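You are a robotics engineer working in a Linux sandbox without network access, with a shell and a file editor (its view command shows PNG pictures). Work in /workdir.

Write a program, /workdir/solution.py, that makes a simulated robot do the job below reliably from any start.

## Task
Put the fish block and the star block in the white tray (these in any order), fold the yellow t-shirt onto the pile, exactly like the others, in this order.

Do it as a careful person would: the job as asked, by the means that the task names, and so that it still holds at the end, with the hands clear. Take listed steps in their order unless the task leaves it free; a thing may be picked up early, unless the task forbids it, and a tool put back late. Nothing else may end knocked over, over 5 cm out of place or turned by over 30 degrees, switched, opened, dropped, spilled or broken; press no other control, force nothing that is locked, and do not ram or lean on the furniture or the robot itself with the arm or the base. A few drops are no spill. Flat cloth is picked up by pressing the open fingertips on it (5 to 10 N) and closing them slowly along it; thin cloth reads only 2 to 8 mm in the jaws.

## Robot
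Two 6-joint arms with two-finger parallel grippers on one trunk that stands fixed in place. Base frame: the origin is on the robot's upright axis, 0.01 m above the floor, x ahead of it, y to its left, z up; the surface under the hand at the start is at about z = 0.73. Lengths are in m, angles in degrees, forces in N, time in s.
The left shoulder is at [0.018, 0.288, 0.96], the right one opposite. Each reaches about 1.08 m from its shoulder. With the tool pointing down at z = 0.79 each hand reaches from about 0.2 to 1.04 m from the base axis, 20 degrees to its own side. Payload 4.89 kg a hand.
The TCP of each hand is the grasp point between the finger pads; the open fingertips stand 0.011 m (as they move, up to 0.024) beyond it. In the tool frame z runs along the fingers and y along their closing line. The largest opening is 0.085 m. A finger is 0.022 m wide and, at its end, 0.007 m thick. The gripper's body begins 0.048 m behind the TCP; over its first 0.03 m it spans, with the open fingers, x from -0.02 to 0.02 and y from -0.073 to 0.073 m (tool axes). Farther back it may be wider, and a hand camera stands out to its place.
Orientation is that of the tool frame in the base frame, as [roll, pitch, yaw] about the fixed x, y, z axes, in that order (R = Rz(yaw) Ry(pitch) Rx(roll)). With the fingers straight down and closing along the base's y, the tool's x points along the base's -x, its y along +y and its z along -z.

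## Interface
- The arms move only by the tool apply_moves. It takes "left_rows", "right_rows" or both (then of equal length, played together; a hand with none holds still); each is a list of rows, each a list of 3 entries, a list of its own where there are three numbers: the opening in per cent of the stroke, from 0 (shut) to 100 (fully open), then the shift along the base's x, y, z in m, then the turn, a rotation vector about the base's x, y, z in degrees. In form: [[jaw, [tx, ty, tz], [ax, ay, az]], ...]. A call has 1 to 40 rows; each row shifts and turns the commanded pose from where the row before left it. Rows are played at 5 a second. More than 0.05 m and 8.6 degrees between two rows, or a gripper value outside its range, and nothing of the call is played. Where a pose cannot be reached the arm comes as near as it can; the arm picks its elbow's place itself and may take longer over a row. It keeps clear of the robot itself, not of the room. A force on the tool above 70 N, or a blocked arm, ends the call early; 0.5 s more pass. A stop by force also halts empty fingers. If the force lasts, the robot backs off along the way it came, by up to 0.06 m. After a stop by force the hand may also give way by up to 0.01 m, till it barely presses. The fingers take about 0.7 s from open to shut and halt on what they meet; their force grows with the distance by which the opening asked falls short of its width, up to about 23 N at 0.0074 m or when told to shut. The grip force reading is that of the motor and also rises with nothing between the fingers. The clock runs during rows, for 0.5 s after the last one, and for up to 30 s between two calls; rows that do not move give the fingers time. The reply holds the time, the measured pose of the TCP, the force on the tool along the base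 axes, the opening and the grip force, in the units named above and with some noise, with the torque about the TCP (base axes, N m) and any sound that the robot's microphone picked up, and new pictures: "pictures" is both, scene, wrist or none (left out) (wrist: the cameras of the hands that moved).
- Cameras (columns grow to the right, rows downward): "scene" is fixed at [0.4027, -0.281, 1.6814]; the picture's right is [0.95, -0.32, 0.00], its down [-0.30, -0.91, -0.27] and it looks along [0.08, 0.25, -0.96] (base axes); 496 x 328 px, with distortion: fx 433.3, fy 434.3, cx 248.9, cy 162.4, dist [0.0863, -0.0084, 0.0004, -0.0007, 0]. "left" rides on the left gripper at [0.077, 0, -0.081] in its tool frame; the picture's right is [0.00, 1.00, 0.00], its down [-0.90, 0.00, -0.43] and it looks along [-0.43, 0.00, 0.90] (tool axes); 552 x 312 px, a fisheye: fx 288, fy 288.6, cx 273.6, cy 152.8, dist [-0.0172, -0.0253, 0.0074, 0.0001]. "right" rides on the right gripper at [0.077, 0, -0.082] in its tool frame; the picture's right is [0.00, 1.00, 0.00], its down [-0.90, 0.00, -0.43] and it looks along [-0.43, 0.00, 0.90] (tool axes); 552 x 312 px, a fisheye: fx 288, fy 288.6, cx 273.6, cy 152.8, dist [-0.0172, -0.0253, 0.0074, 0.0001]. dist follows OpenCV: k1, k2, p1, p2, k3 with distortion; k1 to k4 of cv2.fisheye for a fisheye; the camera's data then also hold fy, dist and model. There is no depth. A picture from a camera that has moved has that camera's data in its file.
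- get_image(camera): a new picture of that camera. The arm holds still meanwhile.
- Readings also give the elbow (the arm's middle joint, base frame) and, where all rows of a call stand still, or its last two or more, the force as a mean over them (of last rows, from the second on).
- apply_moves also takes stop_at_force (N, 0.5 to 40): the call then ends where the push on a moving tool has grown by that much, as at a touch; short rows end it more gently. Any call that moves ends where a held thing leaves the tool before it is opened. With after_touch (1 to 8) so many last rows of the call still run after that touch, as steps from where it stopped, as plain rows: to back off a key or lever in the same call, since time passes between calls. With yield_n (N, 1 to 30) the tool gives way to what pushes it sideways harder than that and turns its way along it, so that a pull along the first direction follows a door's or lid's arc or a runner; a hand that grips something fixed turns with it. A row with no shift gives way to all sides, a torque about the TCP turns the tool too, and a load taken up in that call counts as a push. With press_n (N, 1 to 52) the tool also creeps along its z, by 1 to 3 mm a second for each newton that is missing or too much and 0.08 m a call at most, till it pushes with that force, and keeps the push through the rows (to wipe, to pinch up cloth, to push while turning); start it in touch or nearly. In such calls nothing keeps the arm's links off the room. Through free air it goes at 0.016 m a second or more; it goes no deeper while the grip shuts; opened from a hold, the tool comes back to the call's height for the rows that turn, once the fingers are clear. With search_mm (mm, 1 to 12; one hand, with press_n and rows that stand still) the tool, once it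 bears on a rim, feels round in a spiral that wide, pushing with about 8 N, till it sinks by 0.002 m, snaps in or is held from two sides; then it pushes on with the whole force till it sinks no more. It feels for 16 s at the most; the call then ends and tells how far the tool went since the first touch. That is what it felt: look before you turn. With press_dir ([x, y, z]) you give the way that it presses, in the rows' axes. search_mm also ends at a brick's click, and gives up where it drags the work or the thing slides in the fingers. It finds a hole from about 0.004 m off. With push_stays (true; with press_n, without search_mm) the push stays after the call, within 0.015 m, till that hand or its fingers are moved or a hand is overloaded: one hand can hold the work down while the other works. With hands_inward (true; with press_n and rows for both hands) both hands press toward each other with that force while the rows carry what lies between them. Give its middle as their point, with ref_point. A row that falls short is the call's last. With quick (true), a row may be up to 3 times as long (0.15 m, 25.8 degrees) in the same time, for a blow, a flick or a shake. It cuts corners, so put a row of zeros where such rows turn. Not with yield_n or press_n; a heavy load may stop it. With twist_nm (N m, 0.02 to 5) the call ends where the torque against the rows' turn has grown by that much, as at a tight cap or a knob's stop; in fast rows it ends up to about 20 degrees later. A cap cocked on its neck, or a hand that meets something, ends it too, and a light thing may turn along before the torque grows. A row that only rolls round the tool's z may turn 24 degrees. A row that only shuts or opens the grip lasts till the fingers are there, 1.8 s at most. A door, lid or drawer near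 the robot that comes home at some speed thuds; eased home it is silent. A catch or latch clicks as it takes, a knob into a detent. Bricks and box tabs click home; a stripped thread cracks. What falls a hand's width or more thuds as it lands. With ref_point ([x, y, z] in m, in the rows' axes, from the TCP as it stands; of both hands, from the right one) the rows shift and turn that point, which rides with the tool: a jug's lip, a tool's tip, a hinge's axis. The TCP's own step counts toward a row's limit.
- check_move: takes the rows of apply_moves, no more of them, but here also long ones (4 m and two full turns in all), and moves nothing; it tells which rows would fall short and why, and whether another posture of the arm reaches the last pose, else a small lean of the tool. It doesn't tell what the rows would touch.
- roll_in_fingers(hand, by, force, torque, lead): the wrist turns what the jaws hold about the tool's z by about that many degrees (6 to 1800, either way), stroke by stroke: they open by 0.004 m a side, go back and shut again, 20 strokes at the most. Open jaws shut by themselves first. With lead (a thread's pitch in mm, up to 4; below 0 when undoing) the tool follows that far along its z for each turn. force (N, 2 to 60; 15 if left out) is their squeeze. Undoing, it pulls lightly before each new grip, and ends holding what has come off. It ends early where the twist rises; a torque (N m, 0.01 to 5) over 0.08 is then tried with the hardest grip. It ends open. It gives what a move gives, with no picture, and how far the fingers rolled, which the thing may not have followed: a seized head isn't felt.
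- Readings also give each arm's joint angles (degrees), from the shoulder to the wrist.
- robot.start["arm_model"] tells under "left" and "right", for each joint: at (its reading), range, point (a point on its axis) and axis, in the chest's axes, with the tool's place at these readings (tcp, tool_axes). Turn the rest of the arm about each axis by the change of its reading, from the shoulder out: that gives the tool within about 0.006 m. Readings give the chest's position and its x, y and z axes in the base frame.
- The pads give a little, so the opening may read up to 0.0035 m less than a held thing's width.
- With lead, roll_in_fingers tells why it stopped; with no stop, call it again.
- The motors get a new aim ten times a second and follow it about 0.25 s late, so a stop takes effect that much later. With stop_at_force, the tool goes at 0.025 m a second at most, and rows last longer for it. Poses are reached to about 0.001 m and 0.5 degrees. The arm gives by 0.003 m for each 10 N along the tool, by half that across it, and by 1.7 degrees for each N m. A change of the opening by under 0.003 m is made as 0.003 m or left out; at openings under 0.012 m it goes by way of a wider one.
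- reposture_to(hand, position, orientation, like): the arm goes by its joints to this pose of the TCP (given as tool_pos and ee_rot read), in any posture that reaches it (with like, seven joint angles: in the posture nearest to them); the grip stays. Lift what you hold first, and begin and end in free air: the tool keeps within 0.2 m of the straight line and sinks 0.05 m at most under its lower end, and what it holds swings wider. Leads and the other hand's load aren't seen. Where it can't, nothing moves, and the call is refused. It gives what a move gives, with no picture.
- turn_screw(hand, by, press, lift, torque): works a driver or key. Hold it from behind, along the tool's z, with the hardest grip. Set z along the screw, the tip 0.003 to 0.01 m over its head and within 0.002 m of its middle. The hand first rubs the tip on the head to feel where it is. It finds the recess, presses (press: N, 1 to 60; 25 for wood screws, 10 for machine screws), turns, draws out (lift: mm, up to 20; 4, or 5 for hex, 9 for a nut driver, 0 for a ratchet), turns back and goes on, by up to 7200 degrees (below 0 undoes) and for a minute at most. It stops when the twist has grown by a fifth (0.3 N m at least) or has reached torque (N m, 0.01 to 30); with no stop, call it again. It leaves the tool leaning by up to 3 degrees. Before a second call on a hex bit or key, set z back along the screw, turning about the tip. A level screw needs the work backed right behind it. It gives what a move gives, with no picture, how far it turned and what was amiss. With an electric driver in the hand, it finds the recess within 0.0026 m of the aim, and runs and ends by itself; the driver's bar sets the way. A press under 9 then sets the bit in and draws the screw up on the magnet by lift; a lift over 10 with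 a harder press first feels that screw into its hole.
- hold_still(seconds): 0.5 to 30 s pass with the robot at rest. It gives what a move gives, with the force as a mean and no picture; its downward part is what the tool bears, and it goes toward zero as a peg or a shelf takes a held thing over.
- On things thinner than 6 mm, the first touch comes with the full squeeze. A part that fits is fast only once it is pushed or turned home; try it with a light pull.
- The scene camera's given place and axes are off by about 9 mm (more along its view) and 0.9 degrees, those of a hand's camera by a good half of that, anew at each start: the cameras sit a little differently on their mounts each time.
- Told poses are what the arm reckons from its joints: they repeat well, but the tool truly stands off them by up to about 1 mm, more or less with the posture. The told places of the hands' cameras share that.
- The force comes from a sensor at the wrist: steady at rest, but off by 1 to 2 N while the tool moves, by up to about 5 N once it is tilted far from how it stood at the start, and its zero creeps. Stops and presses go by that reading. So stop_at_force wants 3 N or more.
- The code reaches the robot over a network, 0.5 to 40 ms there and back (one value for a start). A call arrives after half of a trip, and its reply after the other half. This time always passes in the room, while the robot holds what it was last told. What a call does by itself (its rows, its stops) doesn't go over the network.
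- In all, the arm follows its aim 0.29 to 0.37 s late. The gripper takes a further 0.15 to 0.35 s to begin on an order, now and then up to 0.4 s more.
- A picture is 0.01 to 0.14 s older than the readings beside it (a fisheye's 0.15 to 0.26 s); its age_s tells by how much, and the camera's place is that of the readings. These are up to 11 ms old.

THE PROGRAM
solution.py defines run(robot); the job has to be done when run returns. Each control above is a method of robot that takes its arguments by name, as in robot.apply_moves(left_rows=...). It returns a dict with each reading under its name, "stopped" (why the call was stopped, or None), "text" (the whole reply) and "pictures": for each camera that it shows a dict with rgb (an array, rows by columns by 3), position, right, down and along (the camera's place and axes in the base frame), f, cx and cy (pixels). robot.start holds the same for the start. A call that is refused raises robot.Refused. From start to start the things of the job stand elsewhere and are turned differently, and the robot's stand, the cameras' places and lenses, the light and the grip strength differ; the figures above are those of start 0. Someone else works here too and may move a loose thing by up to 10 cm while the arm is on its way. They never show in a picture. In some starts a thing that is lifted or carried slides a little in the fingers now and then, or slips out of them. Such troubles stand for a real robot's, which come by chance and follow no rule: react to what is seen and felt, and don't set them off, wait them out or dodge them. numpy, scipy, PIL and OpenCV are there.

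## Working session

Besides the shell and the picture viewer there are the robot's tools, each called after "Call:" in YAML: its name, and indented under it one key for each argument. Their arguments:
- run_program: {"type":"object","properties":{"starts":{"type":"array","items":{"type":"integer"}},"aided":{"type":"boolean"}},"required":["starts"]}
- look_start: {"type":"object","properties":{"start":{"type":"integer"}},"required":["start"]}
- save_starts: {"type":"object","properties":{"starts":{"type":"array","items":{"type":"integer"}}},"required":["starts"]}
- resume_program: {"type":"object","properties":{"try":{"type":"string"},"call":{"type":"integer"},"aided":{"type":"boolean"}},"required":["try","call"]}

Start 0 reads:
t: 0.0
left_tool_pos: [0.5467, 0.1246, 1.0656]
left_ee_rot: [-180.0, 0.0, -179.9]
left_contact_force: [0.0, 0.0, 0.0]
left_moment: [0.0, 0.0, 0.0]
left_width: 0.0853
left_finger_force: 0.0
left_joint angles: [17.6, 9.2, 0.0, 91.4, 100.6, 90.0, 17.7]
left_elbow: [0.1231, 0.3931, 1.38]
right_tool_pos: [0.5654, -0.4084, 0.9989]
right_ee_rot: [-180.0, 0.0, 180.0]
right_contact_force: [0.0, 0.0, 0.0]
right_moment: [0.0, 0.0, 0.0]
right_width: 0.0853
right_finger_force: 0.1
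right_joint angles: [-14.0, 3.0, 0.0, 108.4, 111.5, 90.0, -14.1]
right_elbow: [0.084, -0.4189, 1.384]
chest position: [-0.0001, -0.0001, 0.96]
chest axes: [[1.0, 0.0, 0.0], [0.0, 1.0, 0.0], [0.0, 0.0, 1.0]]
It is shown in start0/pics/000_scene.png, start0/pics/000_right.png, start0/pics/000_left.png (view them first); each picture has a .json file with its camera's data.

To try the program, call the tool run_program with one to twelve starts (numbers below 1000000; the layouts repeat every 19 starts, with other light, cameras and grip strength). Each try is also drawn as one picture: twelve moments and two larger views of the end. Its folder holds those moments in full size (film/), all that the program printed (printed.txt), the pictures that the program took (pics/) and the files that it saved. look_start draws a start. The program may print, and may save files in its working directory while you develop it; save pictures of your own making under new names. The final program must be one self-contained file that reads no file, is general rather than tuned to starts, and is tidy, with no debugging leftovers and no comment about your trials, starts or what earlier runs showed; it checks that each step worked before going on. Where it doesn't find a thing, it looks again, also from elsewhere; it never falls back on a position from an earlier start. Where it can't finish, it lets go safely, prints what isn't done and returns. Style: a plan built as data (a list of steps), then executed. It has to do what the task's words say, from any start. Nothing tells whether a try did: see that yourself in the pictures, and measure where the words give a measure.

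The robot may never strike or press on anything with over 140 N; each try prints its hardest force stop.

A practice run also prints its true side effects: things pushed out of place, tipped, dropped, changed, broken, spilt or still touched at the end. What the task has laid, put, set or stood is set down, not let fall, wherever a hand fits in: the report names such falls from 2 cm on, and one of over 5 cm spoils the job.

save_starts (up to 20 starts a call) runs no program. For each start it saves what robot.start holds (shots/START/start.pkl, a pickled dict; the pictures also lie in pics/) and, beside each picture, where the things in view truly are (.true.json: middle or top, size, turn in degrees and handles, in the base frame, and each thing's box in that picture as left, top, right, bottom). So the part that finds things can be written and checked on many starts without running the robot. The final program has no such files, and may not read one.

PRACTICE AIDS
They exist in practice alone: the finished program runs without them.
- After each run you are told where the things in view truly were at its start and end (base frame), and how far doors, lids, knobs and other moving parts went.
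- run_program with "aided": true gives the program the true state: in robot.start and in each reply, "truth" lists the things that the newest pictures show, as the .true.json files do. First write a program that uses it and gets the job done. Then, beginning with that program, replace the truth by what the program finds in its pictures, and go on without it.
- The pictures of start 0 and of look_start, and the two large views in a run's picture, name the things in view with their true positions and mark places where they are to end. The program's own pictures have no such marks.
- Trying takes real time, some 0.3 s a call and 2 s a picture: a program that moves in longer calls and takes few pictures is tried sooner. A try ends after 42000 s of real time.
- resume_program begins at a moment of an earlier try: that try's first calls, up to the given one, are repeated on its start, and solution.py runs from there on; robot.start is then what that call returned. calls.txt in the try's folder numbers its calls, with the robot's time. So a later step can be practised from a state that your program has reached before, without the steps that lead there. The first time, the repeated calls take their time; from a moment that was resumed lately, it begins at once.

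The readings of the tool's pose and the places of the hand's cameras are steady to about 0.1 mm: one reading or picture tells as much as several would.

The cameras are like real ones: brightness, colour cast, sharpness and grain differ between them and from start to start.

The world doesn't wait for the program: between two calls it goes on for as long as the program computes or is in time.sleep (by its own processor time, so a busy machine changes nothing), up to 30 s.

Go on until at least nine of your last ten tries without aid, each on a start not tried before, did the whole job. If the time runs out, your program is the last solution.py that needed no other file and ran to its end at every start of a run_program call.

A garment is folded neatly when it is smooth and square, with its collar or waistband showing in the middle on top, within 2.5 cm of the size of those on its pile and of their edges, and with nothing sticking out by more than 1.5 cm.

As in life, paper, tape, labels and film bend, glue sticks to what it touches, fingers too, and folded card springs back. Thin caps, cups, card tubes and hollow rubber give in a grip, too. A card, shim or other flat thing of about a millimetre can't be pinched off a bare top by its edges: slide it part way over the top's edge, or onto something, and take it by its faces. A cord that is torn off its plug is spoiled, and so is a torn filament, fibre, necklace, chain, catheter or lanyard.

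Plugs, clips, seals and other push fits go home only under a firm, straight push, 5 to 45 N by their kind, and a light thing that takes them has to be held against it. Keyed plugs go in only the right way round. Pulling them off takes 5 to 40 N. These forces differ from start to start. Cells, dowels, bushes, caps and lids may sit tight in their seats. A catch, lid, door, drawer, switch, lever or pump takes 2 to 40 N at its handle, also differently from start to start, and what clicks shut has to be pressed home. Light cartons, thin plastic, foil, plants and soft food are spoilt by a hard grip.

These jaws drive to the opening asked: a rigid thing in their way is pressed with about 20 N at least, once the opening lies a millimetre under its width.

```bash
cd /workdir; ls -laR . | head -50; cat start0/pics/*.json; nproc; free -g; python3 -V; pip list 2>/dev/null
```

```text
.:
total 16
drwxr-xr-x  4 agent agent 4096 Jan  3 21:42 .
drwxr-xr-x 22 root  root  4096 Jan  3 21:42 ..
drwxr-xr-x  2 agent agent 4096 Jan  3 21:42 pics
drwxr-xr-x  3 agent agent 4096 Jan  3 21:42 start0

./pics:
total 8
drwxr-xr-x 2 agent agent 4096 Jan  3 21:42 .
drwxr-xr-x 4 agent agent 4096 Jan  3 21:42 ..

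./start0:
total 12
drwxr-xr-x 3 agent agent 4096 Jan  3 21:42 .
drwxr-xr-x 4 agent agent 4096 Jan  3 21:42 ..
drwxr-xr-x 2 agent agent 4096 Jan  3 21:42 pics

./start0/pics:
total 700
drwxr-xr-x 2 agent agent   4096 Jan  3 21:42 .
drwxr-xr-x 3 agent agent   4096 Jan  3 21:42 ..
-rw-r--r-- 1 agent agent    270 Jan  1  1970 000_left.json
-rw-r--r-- 1 agent agent 215240 Jan  1  1970 000_left.png
-rw-r--r-- 1 agent agent    275 Jan  1  1970 000_right.json
-rw-r--r-- 1 agent agent 258572 Jan  1  1970 000_right.png
-rw-r--r-- 1 agent agent    277 Jan  1  1970 000_scene.json
-rw-r--r-- 1 agent agent 215926 Jan  1  1970 000_scene.png
{"position": [0.4705, 0.1249, 1.1463], "right": [-0.0021, 1.0, -0.001], "down": [0.9025, 0.0023, 0.4307], "along": [0.4307, -0.0, -0.9025], "f": 288.0, "cx": 273.6, "cy": 152.8, "fy": 288.6, "dist": [-0.0172, -0.0253, 0.0074, 0.0001], "model": "fisheye", "age_s": 0.171}{"position": [0.4887, -0.4075, 1.0797], "right": [-0.0017, 1.0, -0.0015], "down": [0.9027, 0.0022, 0.4303], "along": [0.4303, -0.0006, -0.9027], "f": 288.0, "cx": 273.6, "cy": 152.8, "fy": 288.6, "dist": [-0.0172, -0.0253, 0.0074, 0.0001], "model": "fisheye", "age_s": 0.229}{"position": [0.4027, -0.281, 1.6814], "right": [0.9489, -0.3157, 0.0], "down": [-0.3042, -0.9143, -0.2673], "along": [0.0844, 0.2536, -0.9636], "f": 433.3, "cx": 248.9, "cy": 162.4, "fy": 434.3, "dist": [0.0863, -0.0084, 0.0004, -0.0007, 0], "model": "radial", "age_s": 0.047}2
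               total        used        free      shared  buff/cache   available
Mem:               3           0           3           0           0           3
Swap:              0           0           0
Python 3.13.15
```

View /workdir/start0/pics/000_scene.png

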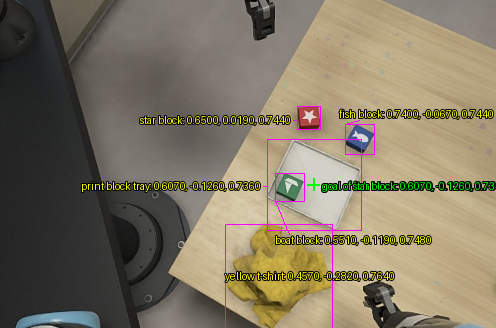

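View /workdir/start0/pics/000_right.png

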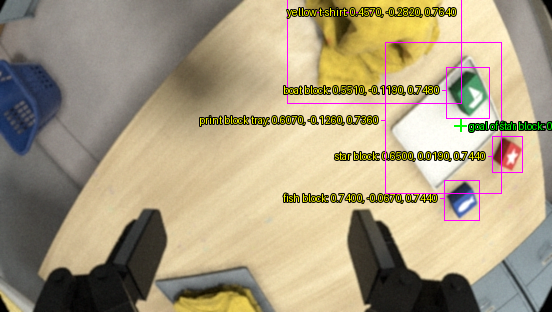

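View /workdir/start0/pics/000_left.png

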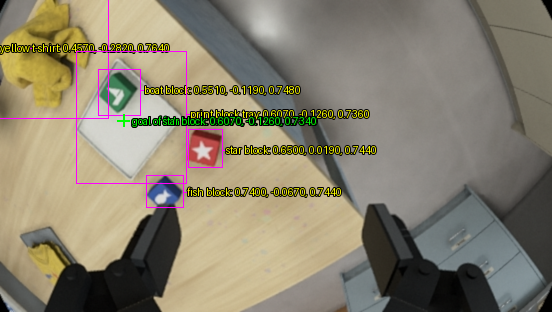

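Call:
save_starts:
  starts: [0,1,2,3,4,5,6,7,8,9,10,11,12,13,14,15,16,17,18]

```text
shots/0: start.pkl, pics/000_scene.true.json, pics/000_right.true.json, pics/000_left.true.json
shots/1: start.pkl, pics/000_scene.true.json, pics/000_right.true.json, pics/000_left.true.json
shots/2: start.pkl, pics/000_scene.true.json, pics/000_right.true.json, pics/000_left.true.json
shots/3: start.pkl, pics/000_scene.true.json, pics/000_right.true.json, pics/000_left.true.json
shots/4: start.pkl, pics/000_scene.true.json, pics/000_right.true.json, pics/000_left.true.json
shots/5: start.pkl, pics/000_scene.true.json, pics/000_right.true.json, pics/000_left.true.json
shots/6: start.pkl, pics/000_scene.true.json, pics/000_right.true.json, pics/000_left.true.json
shots/7: start.pkl, pics/000_scene.true.json, pics/000_right.true.json, pics/000_left.true.json
shots/8: start.pkl, pics/000_scene.true.json, pics/000_right.true.json, pics/000_left.true.json
shots/9: start.pkl, pics/000_scene.true.json, pics/000_right.true.json, pics/000_left.true.json
shots/10: start.pkl, pics/000_scene.true.json, pics/000_right.true.json, pics/000_left.true.json
shots/11: start.pkl, pics/000_scene.true.json, pics/000_right.true.json, pics/000_left.true.json
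shots/12: start.pkl, pics/000_scene.true.json, pics/000_right.true.json, pics/000_left.true.json
shots/13: start.pkl, pics/000_scene.true.json, pics/000_right.true.json, pics/000_left.true.json
shots/14: start.pkl, pics/000_scene.true.json, pics/000_right.true.json, pics/000_left.true.json
shots/15: start.pkl, pics/000_scene.true.json, pics/000_right.true.json, pics/000_left.true.json
shots/16: start.pkl, pics/000_scene.true.json, pics/000_right.true.json, pics/000_left.true.json
shots/17: start.pkl, pics/000_scene.true.json, pics/000_right.true.json, pics/000_left.true.json
shots/18: start.pkl, pics/000_scene.true.json, pics/000_right.true.json, pics/000_left.true.json
```

Call:
look_start:
  start: 1

```text
t: 0.0
left_tool_pos: [0.5535, 0.2309, 1.0667]
left_ee_rot: [-180.0, 0.0, 180.0]
left_contact_force: [0.0, 0.0, 0.0]
left_moment: [0.0, 0.0, 0.0]
left_width: 0.0851
left_finger_force: 0.0
left_joint angles: [6.3, 3.6, 0.0, 97.5, 101.1, 90.0, 6.3]
left_elbow: [0.086, 0.41, 1.384]
right_tool_pos: [0.5311, -0.1783, 1.0896]
right_ee_rot: [-180.0, 0.0, 179.9]
right_contact_force: [0.0, 0.0, 0.0]
right_moment: [0.0, 0.0, 0.0]
right_width: 0.0851
right_finger_force: 0.1
right_joint angles: [12.5, 3.3, 0.0, 94.4, 97.7, 90.0, 12.5]
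right_elbow: [0.0819, -0.4081, 1.3839]
chest position: [-0.0002, 0.0001, 0.9602]
chest axes: [[1.0, -0.0005, 0.0], [0.0005, 1.0, 0.0], [0.0, 0.0, 1.0]]
pictures: runs/002_start1/pics/000_scene.png, runs/002_start1/pics/000_right.png, runs/002_start1/pics/000_left.png
```

```bash
cd /workdir; ls -R shots/0 runs; cat shots/0/pics/*.true.json; python3 -c "
import pickle
s=pickle.load(open('shots/0/start.pkl','rb'))
for k,v in s.items():
    if k!='pictures': print(k,v)
for k,v in s['pictures'].items(): print(k,{a:(b if a!='rgb' else b.shape) for a,b in v.items()})
import cv2,scipy,numpy,PIL
print(cv2.__version__,scipy.__version__,numpy.__version__)
"; python3 -c "help('modules')" 2>/dev/null | tail -80; which gcc g++ cc clang
```

```text
runs:
002_start1

runs/002_start1:
pics

runs/002_start1/pics:
000_left.json
000_left.png
000_right.json
000_right.png
000_scene.json
000_scene.png

shots/0:
pics
start.pkl

shots/0/pics:
000_left.json
000_left.png
000_left.true.json
000_right.json
000_right.png
000_right.true.json
000_scene.json
000_scene.png
000_scene.true.json
{"time_s": 0.0, "things": [{"name": "fish block", "centre": [0.74, -0.067, 0.744], "size": [0.046, 0.046, 0.028], "yaw": 130.0, "tilt": 0, "foot_top_z": [0.73, 0.758], "box": [146, 175, 183, 207]}, {"name": "white tray", "top": [0.607, -0.126, 0.734], "size": [0.16, 0.14], "yaw": 135.0}, {"name": "star block", "centre": [0.65, 0.019, 0.744], "size": [0.046, 0.046, 0.028], "yaw": 164.0, "tilt": 0, "foot_top_z": [0.73, 0.758], "box": [188, 129, 222, 167]}, {"name": "yellow t-shirt", "centre": [0.457, -0.282, 0.764], "corners": [[0.416, -0.38, 0.733], [0.559, -0.344, 0.739], [0.478, -0.178, 0.739], [0.355, -0.263, 0.745]], "top_z": 0.846, "own_corners": [[0.508, -0.194, 0.734], [0.437, -0.253, 0.732], [0.357, -0.274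, 0.734], [0.546, -0.331, 0.731]], "lies_open": 0.23, "neck": [0.413, -0.376, 0.741], "box": [-12, -26, 108, 118]}, {"name": "boat block", "centre": [0.551, -0.119, 0.748], "size": [0.046, 0.046, 0.028], "yaw": 135.0, "tilt": 0, "foot_top_z": [0.734, 0.762], "box": [98, 69, 140, 115]}, {"name": "print block tray", "centre": [0.607, -0.126, 0.736], "size": [0.17, 0.15, 0.011], "yaw": 135.0, "tilt": 0, "foot_top_z": [0.73, 0.741], "box": [76, 51, 186, 183]}]}{"time_s": 0.0, "things": [{"name": "fish block", "centre": [0.74, -0.067, 0.744], "size": [0.046, 0.046, 0.028], "yaw": 130.0, "tilt": 0, "foot_top_z": [0.73, 0.758], "box": [444, 180, 479, 220]}, {"name": "white tray", "top": [0.607, -0.126, 0.734], "size": [0.16, 0.14], "yaw": 135.0}, {"name": "star block", "centre": [0.65, 0.019, 0.744], "size": [0.046, 0.046, 0.028], "yaw": 164.0, "tilt": 0, "foot_top_z": [0.73, 0.758], "box": [492, 136, 522, 172]}, {"name": "yellow t-shirt", "centre": [0.457, -0.282, 0.764], "corners": [[0.416, -0.38, 0.733], [0.559, -0.344, 0.739], [0.478, -0.178, 0.739], [0.355, -0.263, 0.745]], "top_z": 0.846, "own_corners": [[0.508, -0.194, 0.734], [0.437, -0.253, 0.732], [0.357, -0.274, 0.734], [0.546, -0.331, 0.731]], "lies_open": 0.23, "neck": [0.413, -0.376, 0.741], "box": [287, -75, 461, 103]}, {"name": "boat block", "centre": [0.551, -0.119, 0.748], "size": [0.046, 0.046, 0.028], "yaw": 135.0, "tilt": 0, "foot_top_z": [0.734, 0.762], "box": [446, 67, 489, 118]}, {"name": "print block tray", "centre": [0.607, -0.126, 0.736], "size": [0.17, 0.15, 0.011], "yaw": 135.0, "tilt": 0, "foot_top_z": [0.73, 0.741], "box": [385, 42, 501, 193]}]}{"time_s": 0.0, "things": [{"name": "fish block", "centre": [0.74, -0.067, 0.744], "size": [0.046, 0.046, 0.028], "yaw": 130.0, "tilt": 0, "foot_top_z": [0.73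, 0.758], "box": [345, 124, 374, 154]}, {"name": "white tray", "top": [0.607, -0.126, 0.734], "size": [0.16, 0.14], "yaw": 135.0}, {"name": "star block", "centre": [0.65, 0.019, 0.744], "size": [0.046, 0.046, 0.028], "yaw": 164.0, "tilt": 0, "foot_top_z": [0.73, 0.758], "box": [297, 106, 320, 129]}, {"name": "yellow t-shirt", "centre": [0.457, -0.282, 0.764], "corners": [[0.416, -0.38, 0.733], [0.559, -0.344, 0.739], [0.478, -0.178, 0.739], [0.355, -0.263, 0.745]], "top_z": 0.846, "own_corners": [[0.508, -0.194, 0.734], [0.437, -0.253, 0.732], [0.357, -0.274, 0.734], [0.546, -0.331, 0.731]], "lies_open": 0.23, "neck": [0.413, -0.376, 0.741], "box": [225, 224, 332, 329]}, {"name": "boat block", "centre": [0.551, -0.119, 0.748], "size": [0.046, 0.046, 0.028], "yaw": 135.0, "tilt": 0, "foot_top_z": [0.734, 0.762], "box": [275, 173, 304, 201]}, {"name": "print block tray", "centre": [0.607, -0.126, 0.736], "size": [0.17, 0.15, 0.011], "yaw": 135.0, "tilt": 0, "foot_top_z": [0.73, 0.741], "box": [267, 139, 361, 230]}]}stopped None
text t: 0.0
left_tool_pos: [0.5467, 0.1246, 1.0656]
left_ee_rot: [-180.0, 0.0, -179.9]
left_contact_force: [0.0, 0.0, 0.0]
left_moment: [0.0, 0.0, 0.0]
left_width: 0.0853
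left_finger_force: 0.0
left_joint angles: [17.6, 9.2, 0.0, 91.4, 100.6, 90.0, 17.7]
left_elbow: [0.1231, 0.3931, 1.38]
right_tool_pos: [0.5654, -0.4084, 0.9989]
right_ee_rot: [-180.0, 0.0, 180.0]
right_contact_force: [0.0, 0.0, 0.0]
right_moment: [0.0, 0.0, 0.0]
right_width: 0.0853
right_finger_force: 0.1
right_joint angles: [-14.0, 3.0, 0.0, 108.4, 111.5, 90.0, -14.1]
right_elbow: [0.084, -0.4189, 1.384]
chest position: [-0.0001, -0.0001, 0.96]
chest axes: [[1.0, 0.0, 0.0], [0.0, 1.0, 0.0], [0.0, 0.0, 1.0]]
t 0.0
left_tool_pos [0.5467, 0.1246, 1.0656]
left_ee_rot [-180.0, 0.0, -179.9]
left_contact_force [0.0, 0.0, 0.0]
left_moment [0.0, 0.0, 0.0]
left_width 0.0853
left_finger_force 0.0
left_joint angles [17.6, 9.2, 0.0, 91.4, 100.6, 90.0, 17.7]
left_elbow [0.1231, 0.3931, 1.38]
right_tool_pos [0.5654, -0.4084, 0.9989]
right_ee_rot [-180.0, 0.0, 180.0]
right_contact_force [0.0, 0.0, 0.0]
right_moment [0.0, 0.0, 0.0]
right_width 0.0853
right_finger_force 0.1
right_joint angles [-14.0, 3.0, 0.0, 108.4, 111.5, 90.0, -14.1]
right_elbow [0.084, -0.4189, 1.384]
chest position [-0.0001, -0.0001, 0.96]
chest axes [[1.0, 0.0, 0.0], [0.0, 1.0, 0.0], [0.0, 0.0, 1.0]]
arm_model {'left': {'at': [17.64, 9.18, 0.0, 91.42, 100.63, 89.98, 17.69], 'range': [[-170.0, 170.0], [-95.0, 112.0], [0.0, 0.0], [2.0, 164.0], [-66.0, 273.0], [-170.0, 170.0], [-175.0, 175.0]], 'point': [[0.06, 0.42, 0.0], [0.0182, 0.2885, 0.0], [0.0182, 0.2885, 0.0], [0.1225, 0.3928, 0.4196], [0.4897, 0.276, 0.3475], [0.4512, 0.155, 0.3475], [0.5466, 0.1246, 0.2475]], 'axis': [[0.0, 0.0, -1.0], [0.303, 0.953, 0.0], [0.0, 0.0, 0.0], [0.303, 0.953, 0.0], [-0.303, -0.953, 0.0], [0.953, -0.303, 0.0006], [-0.0005, 0.0005, 1.0]], 'slides': [False, False, False, False, False, False, False], 'tcp': [0.5466, 0.1246, 0.1055],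 'tool_axes': [[-1.0, -0.001, -0.0005], [-0.001, 1.0, -0.0005], [0.0005, -0.0005, -1.0]]}, 'right': {'at': [-14.01, 3.05, 0.0, 108.4, 111.46, 90.04, -14.06], 'range': [[-170.0, 170.0], [-95.0, 112.0], [0.0, 0.0], [2.0, 164.0], [-66.0, 273.0], [-170.0, 170.0], [-175.0, 175.0]], 'point': [[0.06, -0.42, 0.0], [0.0934, -0.2861, 0.0], [0.0934, -0.2861, 0.0], [0.0836, -0.4187, 0.4244], [0.4376, -0.507, 0.281], [0.4684, -0.3838, 0.281], [0.5654, -0.4081, 0.181]], 'axis': [[0.0, 0.0, 1.0], [0.2421, 0.9702, 0.0], [0.0, 0.0, 0.0], [0.2421, 0.9702, 0.0], [-0.2421, -0.9702, 0.0], [-0.9702, 0.2421, -0.0001], [-0.0001, -0.0007, -1.0]], 'slides': [False, False, False, False, False, False, False], 'tcp': [0.5654, -0.4082, 0.039], 'tool_axes': [[-1.0, -0.0008, 0.0001], [-0.0008, 1.0, -0.0007], [-0.0001, -0.0007, -1.0]]}}
scene {'position': array([ 0.4027, -0.281 ,  1.6814]), 'right': array([ 0.9489, -0.3157,  0.    ]), 'down': array([-0.3042, -0.9143, -0.2673]), 'along': array([ 0.0844,  0.2536, -0.9636]), 'f': 433.3, 'cx': 248.9, 'cy': 162.4, 'fy': 434.3, 'dist': array([ 0.0863, -0.0084,  0.0004, -0.0007,  0.    ]), 'model': 'radial', 'age_s': 0.047, 'rgb': (328, 496, 3)}
right {'position': array([ 0.4887, -0.4075,  1.0797]), 'right': array([-0.0017,  1.    , -0.0015]), 'down': array([0.9027, 0.0022, 0.4303]), 'along': array([ 4.303e-01, -6.000e-04, -9.027e-01]), 'f': 288.0, 'cx': 273.6, 'cy': 152.8, 'fy': 288.6, 'dist': array([-0.0172, -0.0253,  0.0074,  0.0001]), 'model': 'fisheye', 'age_s': 0.229, 'rgb': (312, 552, 3)}
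left {'position': array([0.4705, 0.1249, 1.1463]), 'right': array([-0.0021,  1.    , -0.001 ]), 'down': array([0.9025, 0.0023, 0.4307]), 'along': array([ 0.4307, -0.    , -0.9025]), 'f': 288.0, 'cx': 273.6, 'cy': 152.8, 'fy': 288.6, 'dist': array([-0.0172, -0.0253,  0.0074,  0.0001]), 'model': 'fisheye', 'age_s': 0.171, 'rgb': (312, 552, 3)}
4.12.0 1.16.1 2.3.5
__future__          _string             fileinput           resource
__hello__           _strptime           fnmatch             rlcompleter
__phello__          _struct             fractions           robot_link
_abc                _suggestions        fsspec              runpy
_aix_support        _symtable           ftplib              sched
_android_support    _sysconfig          functools           scipy
_apple_support      _sysconfigdata__linux_x86_64-linux-gnu gc                  secrets
_ast                _testbuffer         genericpath         select
_asyncio            _testcapi           getopt              selectors
_bisect             _testclinic         getpass             shelve
_blake2             _testclinic_limited gettext             shlex
_bz2                _testexternalinspection glfw                shutil
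_codecs             _testimportmultiple glob                signal
_codecs_cn          _testinternalcapi   graphlib            site
_codecs_hk          _testlimitedcapi    grp                 smtplib
_codecs_iso2022     _testmultiphase     gzip                socket
_codecs_jp          _testsinglephase    hashlib             socketserver
_codecs_kr          _thread             heapq               sqlite3
_codecs_tw          _threading_local    hmac                sre_compile
_collections        _tokenize           html                sre_constants
_collections_abc    _tracemalloc        http                sre_parse
_colorize           _typing             idlelib             ssl
_compat_pickle      _uuid               imaplib             stat
_compression        _warnings           importlib           statistics
_contextvars        _weakref            importlib_resources string
_csv                _weakrefset         inspect             stringprep
_ctypes             _xxtestfuzz         io                  struct
_ctypes_test        _zoneinfo           ipaddress           subprocess
_curses             abc                 itertools           symtable
_curses_panel       absl                json                sys
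_datetime           antigravity         keyword             sysconfig
_dbm                argparse            linecache           syslog
_decimal            array               locale              tabnanny
_elementtree        ast                 logging             tarfile
_functools          asyncio             lzma                tempfile
_gdbm               atexit              mailbox             termios
_hashlib            base64              marshal             test
_heapq              bdb                 math                textwrap
_imp                binascii            mimetypes           this
_interpchannels     bisect              mmap                threading
_interpqueues       builtins            modulefinder        time
_interpreters       bz2                 mujoco              timeit
_io                 cProfile            multiprocessing     tkinter
_ios_support        calendar            netrc               token
_json               cmath               ntpath              tokenize
_locale             cmd                 nturl2path          tomllib
_lsprof             code                numbers             trace
_lzma               codecs              numpy               traceback
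_markupbase         codeop              opcode              tracemalloc
_md5                collections         operator            tty
_multibytecodec     colorsys            optparse            turtle
_multiprocessing    compileall          os                  turtledemo
_opcode             concurrent          pathlib             types
_opcode_metadata    configparser        pdb                 typing
_operator           contextlib          pickle              typing_extensions
_osx_support        contextvars         pickletools         unicodedata
_pickle             copy                pkgutil             unittest
_posixshmem         copyreg             platform            urllib
_posixsubprocess    csv                 plistlib            uuid
_py_abc             ctypes              poplib              venv
_pydatetime         curses              posix               warnings
_pydecimal          cv2                 posixpath           wave
_pyio               dataclasses         pprint              weakref
_pylong             datetime            profile             webbrowser
_pyrepl             dbm                 pstats              wsgiref
_queue              decimal             pty                 xml
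_random             difflib             pwd                 xmlrpc
_sha1               dis                 py_compile          xxlimited
_sha2               doctest             pyclbr              xxlimited_35
_sha3               email               pydoc               xxsubtype
_signal             encodings           pydoc_data          zipapp
_sitebuiltins       ensurepip           pyexpat             zipfile
_socket             enum                queue               zipimport
_sqlite3            errno               quopri              zipp
_sre                etils               random              zlib
_ssl                faulthandler        re                  zoneinfo

Enter any module name to get more help.  Or, type "modules spam" to search
for modules whose name or summary contain the string "spam".
which: no gcc in (/usr/local/sbin:/usr/local/bin:/usr/sbin:/usr/bin:/sbin:/bin)
which: no g++ in (/usr/local/sbin:/usr/local/bin:/usr/sbin:/usr/bin:/sbin:/bin)
which: no cc in (/usr/local/sbin:/usr/local/bin:/usr/sbin:/usr/bin:/sbin:/bin)
which: no clang in (/usr/local/sbin:/usr/local/bin:/usr/sbin:/usr/bin:/sbin:/bin)
```

```bash
cd /workdir; mkdir -p view; cat > mont.py <<'E'
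import pickle,numpy as np,cv2
for g in range(4):
    rows=[]
    for i in range(g*5,min(19,g*5+5)):
        s=pickle.load(open(f'shots/{i}/start.pkl','rb'))
        ims=[]
        for c in ('scene','left','right'):
            im=s['pictures'][c]['rgb']
            o=np.zeros((330,556,3),np.uint8); 
            h,w=im.shape[:2]; 
            o[:min(h,330),:min(w,556)]=im[:330,:556]
            cv2.putText(o,f'{i} {c} {w}x{h}',(5,15),0,0.5,(255,0,255),1)
            ims.append(o)
        rows.append(np.hstack(ims))
    cv2.imwrite(f'view/m{g}.png',np.vstack(rows)[...,::-1])
E
python3 mont.py
```

```text
(no output)
```

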